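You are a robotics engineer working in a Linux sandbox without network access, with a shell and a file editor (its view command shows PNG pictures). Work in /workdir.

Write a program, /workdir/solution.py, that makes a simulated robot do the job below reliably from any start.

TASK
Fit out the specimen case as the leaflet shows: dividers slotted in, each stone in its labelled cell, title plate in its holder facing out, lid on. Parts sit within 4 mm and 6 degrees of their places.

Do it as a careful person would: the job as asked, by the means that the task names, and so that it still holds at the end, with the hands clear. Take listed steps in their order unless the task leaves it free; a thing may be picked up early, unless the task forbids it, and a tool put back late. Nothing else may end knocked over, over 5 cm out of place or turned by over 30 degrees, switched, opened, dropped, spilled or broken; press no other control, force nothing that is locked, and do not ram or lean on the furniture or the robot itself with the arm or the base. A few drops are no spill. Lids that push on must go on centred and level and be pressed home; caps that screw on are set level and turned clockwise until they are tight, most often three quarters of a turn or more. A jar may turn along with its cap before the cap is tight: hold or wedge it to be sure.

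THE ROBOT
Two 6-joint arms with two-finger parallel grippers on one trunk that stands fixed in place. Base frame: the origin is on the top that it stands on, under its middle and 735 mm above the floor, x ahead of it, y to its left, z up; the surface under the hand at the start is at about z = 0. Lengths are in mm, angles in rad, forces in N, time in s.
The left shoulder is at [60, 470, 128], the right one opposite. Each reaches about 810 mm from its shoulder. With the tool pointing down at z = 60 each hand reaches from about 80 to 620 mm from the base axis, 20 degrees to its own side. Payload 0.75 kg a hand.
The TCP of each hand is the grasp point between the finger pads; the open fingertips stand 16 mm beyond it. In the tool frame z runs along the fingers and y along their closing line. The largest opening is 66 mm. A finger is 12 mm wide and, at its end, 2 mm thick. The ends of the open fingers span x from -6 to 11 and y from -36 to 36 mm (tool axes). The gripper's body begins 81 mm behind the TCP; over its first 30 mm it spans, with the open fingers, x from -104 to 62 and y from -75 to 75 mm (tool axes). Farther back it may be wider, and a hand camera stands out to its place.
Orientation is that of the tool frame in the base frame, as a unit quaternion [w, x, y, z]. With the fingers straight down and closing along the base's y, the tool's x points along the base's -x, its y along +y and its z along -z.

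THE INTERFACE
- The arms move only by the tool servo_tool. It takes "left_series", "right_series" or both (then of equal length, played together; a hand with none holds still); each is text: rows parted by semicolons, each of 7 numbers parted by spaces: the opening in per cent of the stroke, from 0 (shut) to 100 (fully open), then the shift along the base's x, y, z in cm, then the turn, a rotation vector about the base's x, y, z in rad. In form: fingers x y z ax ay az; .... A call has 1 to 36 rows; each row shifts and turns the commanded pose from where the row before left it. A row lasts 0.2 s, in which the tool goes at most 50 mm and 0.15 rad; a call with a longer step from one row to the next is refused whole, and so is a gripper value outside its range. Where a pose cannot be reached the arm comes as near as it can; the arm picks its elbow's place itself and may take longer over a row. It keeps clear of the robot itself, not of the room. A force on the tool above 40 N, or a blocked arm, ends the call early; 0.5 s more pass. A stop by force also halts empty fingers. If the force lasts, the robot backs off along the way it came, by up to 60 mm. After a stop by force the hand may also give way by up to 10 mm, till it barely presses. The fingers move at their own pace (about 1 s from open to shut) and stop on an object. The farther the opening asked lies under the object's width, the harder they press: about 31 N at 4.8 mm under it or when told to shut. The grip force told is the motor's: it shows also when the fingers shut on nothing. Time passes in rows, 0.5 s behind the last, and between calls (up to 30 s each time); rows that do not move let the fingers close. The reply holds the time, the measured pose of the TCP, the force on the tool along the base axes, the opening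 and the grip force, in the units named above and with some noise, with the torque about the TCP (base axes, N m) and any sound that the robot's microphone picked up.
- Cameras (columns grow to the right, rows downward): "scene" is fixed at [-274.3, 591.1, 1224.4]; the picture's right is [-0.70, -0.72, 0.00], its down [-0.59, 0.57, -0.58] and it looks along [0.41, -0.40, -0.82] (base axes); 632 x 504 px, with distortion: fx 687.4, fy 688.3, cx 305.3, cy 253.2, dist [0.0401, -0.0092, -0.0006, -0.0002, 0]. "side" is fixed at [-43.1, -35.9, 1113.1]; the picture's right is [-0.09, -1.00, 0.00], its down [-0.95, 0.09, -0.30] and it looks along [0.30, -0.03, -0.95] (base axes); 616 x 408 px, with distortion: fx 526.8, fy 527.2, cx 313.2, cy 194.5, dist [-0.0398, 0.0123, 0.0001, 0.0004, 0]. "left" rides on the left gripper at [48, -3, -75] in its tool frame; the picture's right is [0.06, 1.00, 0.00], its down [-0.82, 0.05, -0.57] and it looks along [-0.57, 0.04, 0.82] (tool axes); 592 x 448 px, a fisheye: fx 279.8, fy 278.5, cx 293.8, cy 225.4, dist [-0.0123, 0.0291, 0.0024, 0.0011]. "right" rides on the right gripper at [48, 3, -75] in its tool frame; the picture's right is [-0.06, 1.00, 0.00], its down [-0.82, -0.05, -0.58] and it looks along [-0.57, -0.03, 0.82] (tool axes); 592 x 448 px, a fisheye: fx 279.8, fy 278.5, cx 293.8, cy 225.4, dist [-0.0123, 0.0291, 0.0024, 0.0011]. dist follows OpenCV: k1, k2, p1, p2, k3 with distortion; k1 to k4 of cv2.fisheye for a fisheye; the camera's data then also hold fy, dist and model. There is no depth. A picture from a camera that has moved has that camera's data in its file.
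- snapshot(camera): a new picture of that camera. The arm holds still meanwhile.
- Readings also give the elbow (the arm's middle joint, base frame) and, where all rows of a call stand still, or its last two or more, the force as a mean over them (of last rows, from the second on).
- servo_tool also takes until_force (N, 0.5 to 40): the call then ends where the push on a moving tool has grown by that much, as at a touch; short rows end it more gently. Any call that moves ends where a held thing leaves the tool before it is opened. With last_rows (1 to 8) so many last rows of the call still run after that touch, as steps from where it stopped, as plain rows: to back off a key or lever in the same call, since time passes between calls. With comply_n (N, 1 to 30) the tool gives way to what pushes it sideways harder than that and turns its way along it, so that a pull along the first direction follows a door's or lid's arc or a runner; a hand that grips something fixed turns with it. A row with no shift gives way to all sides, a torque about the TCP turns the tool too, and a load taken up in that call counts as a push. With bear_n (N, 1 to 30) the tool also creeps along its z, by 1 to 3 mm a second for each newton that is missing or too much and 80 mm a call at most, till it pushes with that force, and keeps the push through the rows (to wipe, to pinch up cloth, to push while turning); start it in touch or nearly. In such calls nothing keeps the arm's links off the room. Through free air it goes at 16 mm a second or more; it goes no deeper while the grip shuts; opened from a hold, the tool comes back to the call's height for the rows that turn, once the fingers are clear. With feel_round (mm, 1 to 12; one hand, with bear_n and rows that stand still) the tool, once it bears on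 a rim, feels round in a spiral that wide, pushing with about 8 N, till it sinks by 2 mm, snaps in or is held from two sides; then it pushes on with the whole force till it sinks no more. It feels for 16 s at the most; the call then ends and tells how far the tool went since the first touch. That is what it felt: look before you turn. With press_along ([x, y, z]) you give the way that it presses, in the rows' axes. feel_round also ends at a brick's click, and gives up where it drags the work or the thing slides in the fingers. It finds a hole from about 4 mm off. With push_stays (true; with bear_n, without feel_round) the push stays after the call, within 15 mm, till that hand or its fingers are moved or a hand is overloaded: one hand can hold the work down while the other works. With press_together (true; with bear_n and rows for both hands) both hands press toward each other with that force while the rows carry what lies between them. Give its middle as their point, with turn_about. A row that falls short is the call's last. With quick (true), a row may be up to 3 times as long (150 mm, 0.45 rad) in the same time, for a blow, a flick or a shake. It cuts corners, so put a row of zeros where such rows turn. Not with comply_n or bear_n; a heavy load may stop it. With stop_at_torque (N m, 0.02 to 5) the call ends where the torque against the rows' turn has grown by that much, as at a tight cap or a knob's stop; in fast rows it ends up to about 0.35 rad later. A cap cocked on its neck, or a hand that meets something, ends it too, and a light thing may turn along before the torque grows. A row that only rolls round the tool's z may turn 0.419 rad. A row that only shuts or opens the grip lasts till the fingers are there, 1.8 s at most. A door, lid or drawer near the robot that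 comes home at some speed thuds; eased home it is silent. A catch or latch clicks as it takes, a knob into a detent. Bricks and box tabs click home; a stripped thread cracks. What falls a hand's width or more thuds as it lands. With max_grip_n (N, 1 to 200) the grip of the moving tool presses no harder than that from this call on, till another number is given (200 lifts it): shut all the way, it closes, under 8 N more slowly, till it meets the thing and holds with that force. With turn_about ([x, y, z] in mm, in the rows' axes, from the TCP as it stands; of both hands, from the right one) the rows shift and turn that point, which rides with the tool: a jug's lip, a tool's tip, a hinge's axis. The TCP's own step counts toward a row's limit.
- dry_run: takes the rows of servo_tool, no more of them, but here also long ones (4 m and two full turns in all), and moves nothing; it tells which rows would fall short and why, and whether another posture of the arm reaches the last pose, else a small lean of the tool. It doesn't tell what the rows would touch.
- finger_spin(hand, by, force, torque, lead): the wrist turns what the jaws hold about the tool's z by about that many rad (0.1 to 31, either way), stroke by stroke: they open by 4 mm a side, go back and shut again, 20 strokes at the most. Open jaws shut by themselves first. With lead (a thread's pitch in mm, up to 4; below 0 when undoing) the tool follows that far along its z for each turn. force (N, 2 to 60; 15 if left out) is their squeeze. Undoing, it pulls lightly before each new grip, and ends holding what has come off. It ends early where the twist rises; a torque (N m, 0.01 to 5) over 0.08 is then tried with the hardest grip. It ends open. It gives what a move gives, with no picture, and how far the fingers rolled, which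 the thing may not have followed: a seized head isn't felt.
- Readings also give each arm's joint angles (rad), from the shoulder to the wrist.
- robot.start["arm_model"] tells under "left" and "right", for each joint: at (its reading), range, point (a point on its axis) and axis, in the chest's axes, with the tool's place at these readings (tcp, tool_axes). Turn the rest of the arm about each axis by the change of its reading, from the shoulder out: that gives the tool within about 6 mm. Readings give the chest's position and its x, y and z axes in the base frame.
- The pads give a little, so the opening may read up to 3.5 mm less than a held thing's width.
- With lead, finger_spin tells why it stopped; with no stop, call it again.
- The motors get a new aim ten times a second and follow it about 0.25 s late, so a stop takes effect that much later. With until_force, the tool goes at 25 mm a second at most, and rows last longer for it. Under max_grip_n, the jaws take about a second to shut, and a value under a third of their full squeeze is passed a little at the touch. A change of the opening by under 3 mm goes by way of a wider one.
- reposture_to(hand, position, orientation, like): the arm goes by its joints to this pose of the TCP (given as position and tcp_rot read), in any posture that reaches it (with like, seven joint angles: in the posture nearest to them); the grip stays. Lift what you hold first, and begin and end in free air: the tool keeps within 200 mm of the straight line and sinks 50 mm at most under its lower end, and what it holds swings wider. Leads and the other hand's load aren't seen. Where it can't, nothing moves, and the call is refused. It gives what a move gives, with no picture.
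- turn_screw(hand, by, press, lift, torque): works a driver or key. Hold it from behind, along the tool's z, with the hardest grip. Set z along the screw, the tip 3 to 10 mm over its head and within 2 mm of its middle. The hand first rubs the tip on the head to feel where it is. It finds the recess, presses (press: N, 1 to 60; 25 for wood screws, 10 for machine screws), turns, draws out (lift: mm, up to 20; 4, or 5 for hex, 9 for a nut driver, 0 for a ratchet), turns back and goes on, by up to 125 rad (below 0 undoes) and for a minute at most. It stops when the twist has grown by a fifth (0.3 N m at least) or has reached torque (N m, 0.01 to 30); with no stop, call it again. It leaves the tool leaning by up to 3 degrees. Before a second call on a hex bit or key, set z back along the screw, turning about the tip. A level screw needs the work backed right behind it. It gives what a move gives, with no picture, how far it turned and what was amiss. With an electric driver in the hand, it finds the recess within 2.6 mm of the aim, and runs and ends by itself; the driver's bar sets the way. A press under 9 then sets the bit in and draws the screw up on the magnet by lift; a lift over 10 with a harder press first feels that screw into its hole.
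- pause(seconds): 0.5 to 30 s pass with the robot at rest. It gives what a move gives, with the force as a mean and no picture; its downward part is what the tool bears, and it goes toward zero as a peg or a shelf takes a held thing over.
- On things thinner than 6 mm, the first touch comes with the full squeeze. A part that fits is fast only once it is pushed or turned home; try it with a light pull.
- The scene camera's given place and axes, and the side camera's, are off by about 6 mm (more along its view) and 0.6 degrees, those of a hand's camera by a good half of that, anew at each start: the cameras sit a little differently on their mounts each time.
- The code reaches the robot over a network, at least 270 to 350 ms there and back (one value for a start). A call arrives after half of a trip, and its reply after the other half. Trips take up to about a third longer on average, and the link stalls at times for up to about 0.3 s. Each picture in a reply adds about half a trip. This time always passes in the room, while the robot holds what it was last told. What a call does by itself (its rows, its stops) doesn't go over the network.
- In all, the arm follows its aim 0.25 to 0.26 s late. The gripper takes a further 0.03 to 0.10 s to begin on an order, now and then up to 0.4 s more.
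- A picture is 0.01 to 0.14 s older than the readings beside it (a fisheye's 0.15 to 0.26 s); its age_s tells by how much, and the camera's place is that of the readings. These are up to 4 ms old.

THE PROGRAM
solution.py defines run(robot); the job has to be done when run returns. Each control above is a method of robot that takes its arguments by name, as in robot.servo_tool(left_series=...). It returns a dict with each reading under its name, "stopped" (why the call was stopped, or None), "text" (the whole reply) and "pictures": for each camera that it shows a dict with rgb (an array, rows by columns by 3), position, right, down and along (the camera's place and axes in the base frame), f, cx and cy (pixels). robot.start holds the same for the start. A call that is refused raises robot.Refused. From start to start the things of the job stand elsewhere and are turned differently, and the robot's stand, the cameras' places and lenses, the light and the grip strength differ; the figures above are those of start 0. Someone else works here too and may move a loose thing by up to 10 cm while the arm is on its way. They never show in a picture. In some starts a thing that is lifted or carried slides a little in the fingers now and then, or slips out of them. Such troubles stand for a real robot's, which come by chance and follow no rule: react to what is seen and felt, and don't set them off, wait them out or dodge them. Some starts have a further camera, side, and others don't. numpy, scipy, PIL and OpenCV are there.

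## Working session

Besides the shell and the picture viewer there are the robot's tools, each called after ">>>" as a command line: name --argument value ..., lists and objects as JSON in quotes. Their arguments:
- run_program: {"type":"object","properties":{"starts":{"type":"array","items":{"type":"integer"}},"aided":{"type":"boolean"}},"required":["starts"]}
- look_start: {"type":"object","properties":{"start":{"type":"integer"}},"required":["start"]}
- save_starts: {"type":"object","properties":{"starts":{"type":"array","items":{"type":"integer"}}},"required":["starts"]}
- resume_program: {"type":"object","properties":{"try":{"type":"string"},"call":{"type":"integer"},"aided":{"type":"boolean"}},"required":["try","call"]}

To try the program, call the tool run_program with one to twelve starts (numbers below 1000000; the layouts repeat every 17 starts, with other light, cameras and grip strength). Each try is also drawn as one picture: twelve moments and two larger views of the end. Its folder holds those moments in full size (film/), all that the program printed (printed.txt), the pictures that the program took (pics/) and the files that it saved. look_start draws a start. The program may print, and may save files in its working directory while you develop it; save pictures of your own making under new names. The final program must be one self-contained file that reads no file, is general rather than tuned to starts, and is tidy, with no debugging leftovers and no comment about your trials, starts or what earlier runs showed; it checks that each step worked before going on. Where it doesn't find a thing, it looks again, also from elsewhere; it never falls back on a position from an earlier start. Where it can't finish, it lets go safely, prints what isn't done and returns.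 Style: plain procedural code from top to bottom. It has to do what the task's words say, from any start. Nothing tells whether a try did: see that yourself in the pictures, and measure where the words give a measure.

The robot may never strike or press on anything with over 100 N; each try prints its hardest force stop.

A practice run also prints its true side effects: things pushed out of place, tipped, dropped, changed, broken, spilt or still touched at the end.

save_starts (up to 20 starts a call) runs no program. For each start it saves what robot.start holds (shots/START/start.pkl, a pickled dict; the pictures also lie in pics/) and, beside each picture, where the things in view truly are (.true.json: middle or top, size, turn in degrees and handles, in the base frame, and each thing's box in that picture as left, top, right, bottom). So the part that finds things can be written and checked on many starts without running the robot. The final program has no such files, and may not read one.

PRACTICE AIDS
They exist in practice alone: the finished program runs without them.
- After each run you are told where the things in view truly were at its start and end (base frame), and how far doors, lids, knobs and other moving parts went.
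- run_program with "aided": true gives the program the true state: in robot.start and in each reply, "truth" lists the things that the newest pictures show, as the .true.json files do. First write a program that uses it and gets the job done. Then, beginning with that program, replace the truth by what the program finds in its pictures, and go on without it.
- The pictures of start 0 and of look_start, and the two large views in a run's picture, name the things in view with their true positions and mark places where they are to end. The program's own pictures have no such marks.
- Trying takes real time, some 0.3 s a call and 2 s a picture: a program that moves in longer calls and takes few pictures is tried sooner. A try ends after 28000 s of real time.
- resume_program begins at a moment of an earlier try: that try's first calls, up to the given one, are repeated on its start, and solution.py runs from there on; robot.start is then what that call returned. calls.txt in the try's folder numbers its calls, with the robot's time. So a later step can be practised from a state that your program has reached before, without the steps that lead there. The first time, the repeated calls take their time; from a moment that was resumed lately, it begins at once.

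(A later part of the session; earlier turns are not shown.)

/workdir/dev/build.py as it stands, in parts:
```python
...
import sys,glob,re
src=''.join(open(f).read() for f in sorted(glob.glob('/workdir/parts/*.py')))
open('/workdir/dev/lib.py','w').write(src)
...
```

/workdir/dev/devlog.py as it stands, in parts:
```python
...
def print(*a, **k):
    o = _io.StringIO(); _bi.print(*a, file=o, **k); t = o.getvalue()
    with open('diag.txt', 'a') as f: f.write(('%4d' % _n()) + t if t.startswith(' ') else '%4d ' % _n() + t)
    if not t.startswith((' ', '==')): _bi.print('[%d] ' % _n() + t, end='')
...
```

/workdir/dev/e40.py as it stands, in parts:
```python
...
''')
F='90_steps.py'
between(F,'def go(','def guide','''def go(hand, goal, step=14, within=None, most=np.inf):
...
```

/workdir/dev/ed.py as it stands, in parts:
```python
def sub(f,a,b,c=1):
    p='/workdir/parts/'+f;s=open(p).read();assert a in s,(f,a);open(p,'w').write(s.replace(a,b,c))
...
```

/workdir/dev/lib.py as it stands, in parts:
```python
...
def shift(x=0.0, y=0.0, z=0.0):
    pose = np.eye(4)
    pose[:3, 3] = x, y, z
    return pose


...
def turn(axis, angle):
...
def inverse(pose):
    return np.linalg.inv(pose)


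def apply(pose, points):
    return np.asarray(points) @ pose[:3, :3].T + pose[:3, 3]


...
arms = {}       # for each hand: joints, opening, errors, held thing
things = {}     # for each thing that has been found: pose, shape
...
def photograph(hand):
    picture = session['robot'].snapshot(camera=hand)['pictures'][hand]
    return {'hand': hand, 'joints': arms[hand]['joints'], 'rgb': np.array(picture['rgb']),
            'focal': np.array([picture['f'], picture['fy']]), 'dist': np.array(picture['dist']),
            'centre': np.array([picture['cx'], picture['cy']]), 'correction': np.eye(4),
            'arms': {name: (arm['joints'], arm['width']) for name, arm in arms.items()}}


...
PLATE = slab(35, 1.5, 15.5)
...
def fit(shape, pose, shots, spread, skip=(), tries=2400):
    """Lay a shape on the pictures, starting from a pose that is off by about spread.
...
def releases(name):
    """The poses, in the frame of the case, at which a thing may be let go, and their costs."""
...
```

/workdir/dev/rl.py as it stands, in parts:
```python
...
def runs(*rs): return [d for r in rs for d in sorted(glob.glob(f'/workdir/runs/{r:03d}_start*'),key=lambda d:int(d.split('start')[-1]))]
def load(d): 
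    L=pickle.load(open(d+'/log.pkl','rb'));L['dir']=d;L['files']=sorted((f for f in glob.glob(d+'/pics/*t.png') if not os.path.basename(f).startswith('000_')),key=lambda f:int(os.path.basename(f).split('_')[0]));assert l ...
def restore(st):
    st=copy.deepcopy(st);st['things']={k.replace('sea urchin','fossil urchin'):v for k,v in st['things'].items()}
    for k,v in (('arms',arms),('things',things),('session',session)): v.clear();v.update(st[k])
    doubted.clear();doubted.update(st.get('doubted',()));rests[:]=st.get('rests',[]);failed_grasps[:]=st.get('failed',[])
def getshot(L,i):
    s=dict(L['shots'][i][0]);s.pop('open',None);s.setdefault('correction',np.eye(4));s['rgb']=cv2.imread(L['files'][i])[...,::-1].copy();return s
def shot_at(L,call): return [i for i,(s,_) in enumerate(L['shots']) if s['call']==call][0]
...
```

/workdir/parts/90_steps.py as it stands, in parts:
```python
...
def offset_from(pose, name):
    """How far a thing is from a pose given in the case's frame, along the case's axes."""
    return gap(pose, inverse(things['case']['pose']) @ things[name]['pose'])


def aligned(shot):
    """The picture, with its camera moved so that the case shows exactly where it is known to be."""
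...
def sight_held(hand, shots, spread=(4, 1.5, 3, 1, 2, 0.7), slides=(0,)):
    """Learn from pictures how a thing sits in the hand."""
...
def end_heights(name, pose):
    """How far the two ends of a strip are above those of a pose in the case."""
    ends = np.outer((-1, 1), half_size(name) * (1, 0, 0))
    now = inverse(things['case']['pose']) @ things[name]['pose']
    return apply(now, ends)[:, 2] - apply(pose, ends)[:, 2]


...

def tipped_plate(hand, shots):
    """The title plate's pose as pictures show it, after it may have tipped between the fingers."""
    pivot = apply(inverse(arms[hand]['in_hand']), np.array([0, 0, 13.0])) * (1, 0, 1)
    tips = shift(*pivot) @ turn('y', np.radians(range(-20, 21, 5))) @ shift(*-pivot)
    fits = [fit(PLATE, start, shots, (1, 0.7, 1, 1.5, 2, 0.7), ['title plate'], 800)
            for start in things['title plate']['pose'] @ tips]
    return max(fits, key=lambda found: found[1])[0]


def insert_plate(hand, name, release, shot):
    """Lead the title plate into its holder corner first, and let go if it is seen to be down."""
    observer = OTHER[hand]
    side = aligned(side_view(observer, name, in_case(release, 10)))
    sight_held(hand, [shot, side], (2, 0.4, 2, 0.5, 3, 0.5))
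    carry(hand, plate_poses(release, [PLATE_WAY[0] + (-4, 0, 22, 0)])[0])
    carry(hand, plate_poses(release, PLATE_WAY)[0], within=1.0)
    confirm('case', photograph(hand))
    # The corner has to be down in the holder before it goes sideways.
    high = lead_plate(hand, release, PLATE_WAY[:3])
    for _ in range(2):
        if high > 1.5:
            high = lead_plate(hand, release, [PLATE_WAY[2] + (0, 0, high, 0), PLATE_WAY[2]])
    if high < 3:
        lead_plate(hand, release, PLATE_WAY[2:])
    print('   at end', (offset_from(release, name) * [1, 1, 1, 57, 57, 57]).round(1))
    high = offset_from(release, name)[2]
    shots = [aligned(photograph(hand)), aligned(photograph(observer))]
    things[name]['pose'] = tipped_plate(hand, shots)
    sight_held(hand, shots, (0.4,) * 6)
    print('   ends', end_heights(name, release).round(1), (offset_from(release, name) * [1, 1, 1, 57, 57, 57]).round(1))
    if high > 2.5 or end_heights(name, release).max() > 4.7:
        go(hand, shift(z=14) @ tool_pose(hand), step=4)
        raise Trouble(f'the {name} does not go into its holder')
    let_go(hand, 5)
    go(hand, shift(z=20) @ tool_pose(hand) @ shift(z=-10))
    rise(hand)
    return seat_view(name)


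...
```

```bash
cd /workdir; for d in runs/029_start*; do echo ${d: -3}; grep -E "at end|ends " $d/diag.txt | sed 's/  */ /g' | paste - - | cut -c1-120; done
```

```text
117
 99 at end [ 1. 0.8 -2.1 -0.6 -0.5 0.7]	 101 ends [ 8.3 -14. ] [ 2.2 5.3 -2.8 18.6 -2.2 5.1]
 114 at end [ 1.1 -0.4 0.8 -0.2 -0.3 -0.2]	 116 ends [ 1.8 -1.7] [ 1.5 -0.1 0.1 2.9 -1.2 0.8]
 130 at end [ 1.2 1.4 -0.1 0.2 -0.3 0.3]	 132 ends [-0.1 -0.9] [ 1.5 1. -0.5 0.7 -0.8 0.4]
 147 at end [ 0.2 0.7 0.4 -0.1 0. -0.2]	 149 ends [-1.1 -0.6] [ 0.7 0.8 -0.9 -0.4 2.3 0.2]
 166 at end [ 0.1 3. 2.2 -0. -0.6 0.9]	 168 ends [-1.5 6.2] [-0. 0.5 2.4 -6.3 -0.1 -0.7]
 185 at end [-0.1 2.2 2.1 -0.2 -0.7 1. ]	 187 ends [-1.3 6.1] [-0. 1.6 2.4 -6. 0.3 -0. ]
 201 at end [-0.6 0.9 0.8 0.1 -0.3 0.2]	 203 ends [-0.5 1.5] [-0.3 0.1 0.5 -1.6 0.4 -0.8]
127
 99 at end [ 1.2 0.4 -0.9 -0.8 -0.3 0.3]	 101 ends [-0.7 -1. ] [ 0.5 -0.2 -0.8 0.2 -0.2 0.3]
 118 at end [-0. 2.8 2. 0.5 -0.5 0.2]	 120 ends [-1.2 6.1] [-0.4 0.6 2.4 -6. 0.6 -0.9]
 135 at end [ 0.3 0.6 0.7 -0.1 -0.1 0.2]	 137 ends [-0.8 1.4] [-0. 0.4 0.3 -1.8 1.4 -0.1]
 149 at end [ 0. 0.6 0.4 0.2 -0.1 0.3]	 151 ends [-0.5 -0.7] [ 0.2 0. -0.6 0.2 1.5 0.4]
 166 at end [ 0.5 0.8 -0.1 0.1 -0.2 0.2]	 168 ends [-0.9 -0.9] [ 0.4 1.3 -0.9 -0. 1.6 0.8]
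130
 98 at end [-2. -1.9 4.6 -0.8 -0.4 -0.3]	 100 ends [1.3 8.1] [-1.3 -3.9 4.7 -5.5 -1. -1.1]
 114 at end [ 0.6 0.9 1.5 -0.4 0.1 0.2]	 116 ends [-2.2 2.2] [ 0.7 -0.2 -0. -3.6 -0.3 -0.7]
 131 at end [ 0.8 0.4 0.8 -0.3 -0.2 -0.1]	 133 ends [0.5 0.5] [ 0.6 0.1 0.5 -0. -0.2 -0. ]
 147 at end [ 1. 0.4 0.2 -0.4 0. 0. ]	 149 ends [-0.6 0.6] [ 0.9 0.2 -0. -1. -0.3 -0.2]
 161 at end [ 0.5 0.7 0.9 -0.2 0.1 -0.1]	 163 ends [-9.4 8.4] [ 0.9 -2.6 -0.5 -14.7 0.3 -3.6]
 175 at end [0.7 0.5 0.6 0. 0. 0.2]	 177 ends [-7. 5.8] [ 1. -2.3 -0.6 -10.4 -0.2 -2.7]
 192 at end [ 0.8 1. 0.7 -0.4 -0.1 -0.1]	 194 ends [-11.8 10.8] [ 1.1 -3.2 -0.5 -18.7 0.2 -4.7]
 209 at end [-0. 1.5 -2.5 0.3 0.1 0.1]	 211 ends [-1.1 -1.6] [-0.3 1.4 -1.3 0.4 0.3 -0.2]
132
 98 at end [ 0.2 2.6 2.1 -0.3 0.3 0.6]	 100 ends [3.1 1.6] [ 0.6 2.4 2.3 1.2 1.2 -0.3]
 115 at end [ 0.3 0.4 0.6 -0.2 -0.1 -0.2]	 117 ends [-0. 0.9] [ 0.8 0.1 0.4 -0.7 -2. 0.2]
 133 at end [ 1.1 0.7 0.3 -0.2 0.1 0.1]	 135 ends [ 0. -0.2] [ 1.3 0.4 -0.1 0.2 -0.3 0.3]
 148 at end [ 0.8 0.8 1.1 -0.3 0.1 0.2]	 150 ends [0.2 0.2] [ 1.1 0.4 0.2 0. 0.1 -0.1]
134
 101 at end [ 1.3 0.6 -1.9 -0.2 -0.3 0.4]	 103 ends [ 0.2 -6.2] [ 1.7 0.5 -3. 5.2 -0.4 1.9]
 120 at end [-0.1 -0.4 -1.5 -0.1 0. 0.2]	 122 ends [-1.8 -1.8] [ 0.8 -1. -1.8 0. 2. 0.6]
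 139 at end [ 0.6 0.6 -0. -0.2 0. 0.1]	 141 ends [-0.3 -0. ] [ 0.3 0.8 -0.2 -0.3 0.6 0.2]
 158 at end [ 1.5 0.7 -2.1 -0.7 -0.4 0.4]	 160 ends [-3.9 -0.2] [ 0.7 -1.1 -2.1 -3. 1.8 -0.8]
135
 102 at end [ 0.4 -1. 1.1 -0.5 -0.3 -0.1]	 104 ends [2.5 0.2] [ 0.4 0.2 1.4 1.9 -1.4 0.3]
 119 at end [-0.6 0.4 1.3 -0.6 -0.1 -0.1]	 121 ends [0.8 1.5] [ 0.3 0.5 1.2 -0.6 -0.5 -0.3]
 133 at end [ 0.7 1.6 1.6 -0.4 0.3 -0.1]	 135 ends [1.3 1.3] [ 0.6 0.8 1.3 -0. -0.5 0.1]
 147 at end [ 0.3 0.2 1. -0.3 -0.2 -0.2]	 149 ends [-0.4 0.9] [ 0.7 0.4 0.3 -1. -0.5 -0.4]
136
 98 at end [ 0.3 0.9 -0.5 -0.4 -0.3 0.1]	 100 ends [-0.6 -1. ] [ 0.4 0.8 -0.8 0.4 -0.1 0.2]
 114 at end [ 1.8 1.2 -6.7 -0.2 -0.1 0.2]	 116 ends [-5.4 -6.2] [ 1.6 0.6 -5.8 0.6 0.3 0.1]
 130 at end [ 0.4 0.7 -0.6 -0.1 -0. 0. ]	 132 ends [-2. -2.9] [ 0.7 0.2 -2.4 0.7 -0.2 0.3]
 149 at end [ 0.4 0.2 -3.4 -0.6 -0.1 0.1]	 151 ends [-4.5 -2.6] [ 1.2 0.4 -3.5 -1.5 -0.7 -0.4]
229
 98 at end [ 0.9 0.3 -1.3 -0.5 -0.4 0.4]	 100 ends [ 0.8 -4.9] [ 1.3 0.1 -2.1 4.7 -0.2 1.5]
 117 at end [ 0.6 -0.4 -0.3 -0.3 -0. -0.2]	 119 ends [ 0.6 -2.8] [ 0.8 -0. -1.1 2.8 -0.2 1.2]
 134 at end [ 1.1 -0.2 1.1 0. -0. 0.1]	 136 ends [0.7 0.4] [ 1.8 -1. 0.5 0.2 -0.6 0.1]
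 151 at end [ 1.4 0.2 -0.1 -0. -0. -0.2]	 153 ends [-0. -2.8] [ 1.6 1.4 -1.4 2.3 -0.2 0.8]
```

```bash
cd /workdir/dev; export OMP_NUM_THREADS=1; cat > e41.py <<'E'
from ed import *
f='90_steps.py'
s=open('/workdir/parts/'+f).read()
a=s.index('def tipped_plate');b=s.index('def insert_plate')
new='''def sight_tipped(hand, release, shots):
    """Learn from pictures how the title plate stands; it may have tipped between the fingers."""
    plate, fits = things['title plate'], []
    pivot = apply(inverse(arms[hand]['in_hand']), np.array([0, 0, 13.0])) * (1, 0, 1)
    tips = shift(*pivot) @ turn('y', np.radians(range(-20, 21, 5))) @ shift(*-pivot)
    for start in plate['pose'] @ tips:
        plate['pose'], quality = fit(PLATE, start, shots, (1, 0.7, 1, 1.5, 2, 0.7),
                                     ['title plate'], 800)
        # Neither end can be far below the floor of the holder.
        sunk = max(-2.5 - end_heights('title plate', release).min(), 0)
        fits.append((plate['pose'], quality - 0.03 * sunk))
    plate['pose'] = max(fits, key=lambda found: found[1])[0]
    sight_held(hand, shots, (0.4,) * 6)


'''
open('/workdir/parts/'+f,'w').write(s[:a]+new+s[b:])
sub(f,'''    shots = [aligned(photograph(hand)), aligned(photograph(observer))]
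    things[name]['pose'] = tipped_plate(hand, shots)
    sight_held(hand, shots, (0.4,) * 6)
''','''    sight_tipped(hand, release, [aligned(photograph(hand)), aligned(photograph(observer))])
''')
sub(f,'(2, 0.4, 2, 0.5, 3, 0.5)','(2, 0.4, 1.3, 0.5, 3, 0.5)')
E
python e41.py; python build.py lib; cat > q12.py <<'E'
from rl import *
import sys,re,io,contextlib
name='title plate';rl_=releases(name)[0][0]
R=[int(a) for a in sys.argv[2:]]
for d in runs(*R)[int(sys.argv[1])::2]:
    L=load(d);txt=open(d+'/diag.txt').read();o=[]
    for m in re.finditer(r'(\d+) +at end',txt):
        c=int(m.group(1));i=shot_at(L,c+1);restore(L['shots'][i+1][1])
        hand=L['shots'][i][0]['hand'];z=offset_from(rl_,name)[2]
        with contextlib.redirect_stdout(io.StringIO()): sight_tipped(hand,rl_,[aligned(getshot(L,i)),aligned(getshot(L,i+1))])
        e=end_heights(name,rl_);o.append('%d z%.1f %s%s'%(c,z,e.round(1),' ALARM' if z>2.5 or e.max()>4.7 else ''))
    print(d[-12:],' | '.join(o),flush=True)
E
(timeout 280 python q12.py 0 29 17 18 19 > o1.txt 2>&1 &) ; timeout 280 python q12.py 1 29 17 18 19 > o2.txt 2>&1; sleep 4; cat o1.txt o2.txt; python q1.py | tail -3
```

```text
029_start117 99 z-2.1 [-1.8 -2.3] | 114 z0.8 [ 1.8 -1.7] | 130 z-0.1 [-0.1 -0.9] | 147 z0.4 [-1.1 -0.6] | 166 z2.2 [-1.5  6.2] ALARM | 185 z2.1 [-1.3  6.1] ALARM | 201 z0.8 [-0.5  1.5]
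029_start130 98 z4.6 [1.3 8.1] ALARM | 114 z1.5 [-2.2  2.2] | 131 z0.8 [0.5 0.5] | 147 z0.2 [-0.6  0.6] | 161 z0.9 [1.1 1.3] | 175 z0.6 [1.  0.6] | 192 z0.7 [0.5 0.7] | 209 z-2.5 [-1.1 -1.6]
029_start134 101 z-1.9 [-1.4 -2.4] | 120 z-1.5 [-1.8 -1.8] | 139 z-0.0 [-0.3 -0. ] | 158 z-2.1 [-1.5 -2.6]
029_start136 98 z-0.5 [-0.6 -1. ] | 114 z-6.7 [-5.4 -6.2] | 130 z-0.6 [-2.  -2.9] | 149 z-3.4 [-4.5 -2.6]
017_start110 427 z-2.6 [-1.7 -3. ]
017_start112 432 z0.1 [-2.3  1.7]
017_start114 706 z-0.2 [-0.9 -0.1]
017_start116 460 z0.2 [0.9 0.5]
017_start118 439 z0.2 [-2.5  1.9]
018_start120 457 z-0.4 [-3.8  0.5]
018_start122 436 z0.1 [-0.9  0.2]
018_start124 440 z0.1 [ 0.4 -0.3]
018_start126 440 z0.7 [-2.2  1.5]
018_start132 452 z-0.3 [-1.1 -0.5]
019_start127 606 z1.9 [ 4.4 -1.5] | 619 z-0.5 [-0.2 -0.8]
019_start129 471 z0.6 [-2.3  3. ]
019_start133 495 z-0.2 [-0.2  0.1]
019_start136 424 z3.5 [ 7.5 -1.3] ALARM | 440 z0.7 [ 0.3 -0.1]
019_start142 413 z0.2 [0.8 1. ]
029_start127 99 z-0.9 [-0.7 -1. ] | 118 z2.0 [-1.2  6.1] ALARM | 135 z0.7 [-0.8  1.4] | 149 z0.4 [-0.5 -0.7] | 166 z-0.1 [-0.9 -0.9]
029_start132 98 z2.1 [3.1 1.6] | 115 z0.6 [-0.   0.9] | 133 z0.3 [ 0.  -0.2] | 148 z1.1 [0.2 0.2]
029_start135 102 z1.1 [2.5 0.2] | 119 z1.3 [0.8 1.5] | 133 z1.6 [1.3 1.3] | 147 z1.0 [-0.4  0.9]
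029_start229 98 z-1.3 [-1.4 -1.7] | 117 z-0.3 [ 0.6 -1. ] | 134 z1.1 [0.7 0.4] | 151 z-0.1 [-1.   2.6]
017_start111 469 z0.6 [ 0.9 -0. ]
017_start113 431 z0.2 [-0.2  0.2]
017_start115 478 z-0.1 [-3.8  1.8]
017_start117 444 z-0.5 [-0.9 -1.5]
017_start119 457 z0.3 [-1.   2.9]
018_start121 420 z0.6 [-2.1  3.1]
018_start123 419 z0.0 [-0.1  1.2]
018_start125 437 z0.8 [0.4 1.9]
018_start131 468 z0.6 [-0.7  1. ]
018_start135 437 z0.8 [-4.3  2.3]
019_start128 438 z0.4 [-1.   0.5]
019_start130 471 z2.9 [ 9.1 -1.1] ALARM
019_start134 439 z3.5 [ 7.1 -0.4] ALARM | 453 z-0.2 [-0.5 -0.4]
019_start139 404 z0.0 [-0.1  0.7]
019_start148 518 z0.9 [-0.3  1.7]
  al 0.44 [ 1.16 -0.14 -0.02 -0.31  0.24 -0.33]
  al 0.71 [ 1.66  0.28 -0.29  0.34  0.06  0.21]
229 right grip [-5. 13.] z 0.3 [0.55 0.57 0.65 0.68 0.74 0.73 0.71] best [ 5.  -3.5] y -0.2
```

```bash
cd /workdir/dev; export OMP_NUM_THREADS=1; python - <<'E'
from ed import *
f='90_steps.py'
sub(f,"sunk = max(-2.5 - end_heights","sunk = max(-3 - end_heights")
sub(f,"end_heights(name, release).max() > 4.7","end_heights(name, release).max() > 4")
E
python build.py lib; sed -i 's/e.max()>4.7/e.max()>4/' q12.py
(timeout 280 python q12.py 0 29 17 18 19 > o1.txt 2>&1 &) ; timeout 280 python q12.py 1 29 17 18 19 > o2.txt 2>&1; sleep 4; cat o1.txt o2.txt | grep -o "[0-9]* z[^|]*ALARM"; python build.py final; cd ..; awk 'length>100' solution.py | wc -l; python -m pyflakes solution.py 2>&1 | head; wc -l solution.py; grep -n "print(" solution.py; diff solution_027.py solution.py; cp solution.py solution_030.py; rm -rf parts_030; cp -r parts parts_030
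```

```text
166 z2.2 [-1.5  6.2] ALARM
185 z2.1 [-1.3  6.1] ALARM
98 z4.6 [1.3 8.1] ALARM
606 z1.9 [ 4.4 -1.5] ALARM
424 z3.5 [ 7.5 -1.3] ALARM
118 z2.0 [-1.2  6.1] ALARM
471 z2.9 [ 9.1 -1.1] ALARM
439 z3.5 [ 7.1 -0.4] ALARM
0
python3.13: No module named pyflakes
2395 solution.py
1068:def footprint(pose, boxes, points, margin):
1083:    return np.any([footprint(*place, points, margin) for place in (*places, *blocks)], axis=0)
1135:        best[footprint(poses[-1] @ inverse(lie), [box(*core, (0, 0))], points, 8)
1347:    return np.select([footprint(things[name]['pose'], things[name]['shape']['boxes'], points, 0)
2287:            print(f'{name}: it is left in its cell, {off:.1f} mm from the middle')
2350:            print(f'{name}: {trouble}')
2390:        print(f'The job cannot be begun: {trouble}')
2395:    print('Not in place: ' + ', '.join(undone) if undone else 'The case is fitted out and closed.')
274c274
<     if joint_margin(path).min() < -0.1:
---
>     if joint_margin(path).min() < min(joint_margin(path[0]), 0) - 0.1:
279,281c279,284
< def settle(hand, goal, within=0.7, lever=60):
<     """Correct what the joints' friction has left, until the TCP is that near its goal."""
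<     for _ in range(3):
---
> def settle(hand, goal, within, most=np.inf):
>     """Correct what the joints' friction has left, until the TCP is that near its goal.
> 
>     A miss of more than most mm means that something is in the way, and is not pushed against.
>     """
>     for limit in most * np.array([1, 0.6, 0.4]):
283c286,289
<         if max(length(miss[:3]), length(miss[3:]) * lever) < within:
---
>         if max(length(miss[:3]), 60 * length(miss[3:])) < within:
>             return
>         if length(miss[:3]) > limit:
>             arms[hand]['aimed'] = joints_for(hand, goal)
482c488
<     """Lift a hand out from among the things on the table."""
---
>     """Lift a hand out from among the things on the table, toward its shoulder if it must be."""
483a490,491
>     goals = shifts(np.outer(np.linspace(0, 0.1, 21), SHOULDER[hand][:2, 3] - goal[:2, 3])) @ goal
>     goal = goals[np.argmax(joint_margin(joints_for(hand, goals)) > -0.09)]
1890,1891c1898,1899
< def go(hand, goal, step=14, within=None):
<     """Slide the TCP to a pose; with within, correct it until it is that near."""
---
> def go(hand, goal, step=14, within=None, most=np.inf):
>     """Slide the TCP to a pose; with within, settle it there."""
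1895c1903
<         settle(hand, goal, within)
---
>         settle(hand, goal, within, most)
1898c1906
< def carry(hand, pose, step=14, within=None):
---
> def carry(hand, pose, **manner):
1900c1908
<     go(hand, pose @ inverse(arms[hand]['in_hand']), step, within)
---
>     go(hand, pose @ inverse(arms[hand]['in_hand']), **manner)
2142c2150
<     carry(hand, in_case(release), step=8, within=2.0)
---
>     carry(hand, in_case(release), step=8, within=2.0, most=5.5)
2148,2149c2156,2157
< PLATE_WAY = np.array([(-4, -2.5, 14, 0.12), (0.8, -2.5, 10, 0.12), (0.8, -2.5, 2.5, 0.12),
<                       (0.8, 2.3, 2.5, 0.12), (0.8, 2.3, 2.5, 0), (0.8, 0.8, -2, 0)])
---
> PLATE_WAY = np.array([(-4, -4, 14, 0.13), (0.5, -4, 10, 0.13), (0.5, -4, 1.5, 0.13),
>                       (0.8, 2.3, 1.5, 0.13), (0.8, 2.3, 2, 0), (0.8, 0.8, -2, 0)])
2157a2166,2188
> def lead_plate(hand, release, rows):
>     """Lead the title plate along a part of its way. Tells how far it has stayed above its end."""
>     legs = [np.linspace(start, end, 6)[1:] for start, end in zip(rows, rows[1:])]
>     poses = plate_poses(release, np.vstack(legs))
>     guide(hand, poses)
>     return things['title plate']['pose'][2, 3] - poses[-1][2, 3]
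> 
> 
> def sight_tipped(hand, release, shots):
>     """Learn from pictures how the title plate stands; it may have tipped between the fingers."""
>     plate, fits = things['title plate'], []
>     pivot = apply(inverse(arms[hand]['in_hand']), np.array([0, 0, 13.0])) * (1, 0, 1)
>     tips = shift(*pivot) @ turn('y', np.radians(range(-20, 21, 5))) @ shift(*-pivot)
>     for start in plate['pose'] @ tips:
>         plate['pose'], quality = fit(PLATE, start, shots, (1, 0.7, 1, 1.5, 2, 0.7),
>                                      ['title plate'], 800)
>         # Neither end can be far below the floor of the holder.
>         sunk = max(-3 - end_heights('title plate', release).min(), 0)
>         fits.append((plate['pose'], quality - 0.03 * sunk))
>     plate['pose'] = max(fits, key=lambda found: found[1])[0]
>     sight_held(hand, shots, (0.4,) * 6)
> 
> 
2162c2193
<     sight_held(hand, [shot, side], (2, 0.4, 2, 0.5, 3, 0.5))
---
>     sight_held(hand, [shot, side], (2, 0.4, 1.3, 0.5, 3, 0.5))
2166,2171c2197,2207
<     legs = [np.linspace(start, end, 6)[1:] for start, end in zip(PLATE_WAY, PLATE_WAY[1:])]
<     guide(hand, plate_poses(release, np.vstack(legs)))
<     shots = [aligned(photograph(hand)), aligned(photograph(observer))]
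<     sight_held(hand, shots, (1.5, 0.7, 2, 1.5, 6, 0.7))
<     if end_heights(name, release).max() > 3.5:
<         go(hand, shift(z=12) @ tool_pose(hand), step=4)
---
>     # The corner has to be down in the holder before it goes sideways.
>     high = lead_plate(hand, release, PLATE_WAY[:3])
>     for _ in range(2):
>         if high > 1.5:
>             high = lead_plate(hand, release, [PLATE_WAY[2] + (0, 0, high, 0), PLATE_WAY[2]])
>     if high < 3:
>         lead_plate(hand, release, PLATE_WAY[2:])
>     high = offset_from(release, name)[2]
>     sight_tipped(hand, release, [aligned(photograph(hand)), aligned(photograph(observer))])
>     if high > 2.5 or end_heights(name, release).max() > 4:
>         go(hand, shift(z=14) @ tool_pose(hand), step=4)
2237c2273
<         carry(hand, shift(*way, 1) @ in_case(lie), within=1.0)
---
>         carry(hand, shift(*way, 1) @ in_case(lie), within=1.0, most=5.5)
2308,2309c2344,2345
<         try:
<             for hand in HANDS:
---
>         for hand in HANDS:
>             with contextlib.suppress(Trouble):
2310a2347
>         try:
```

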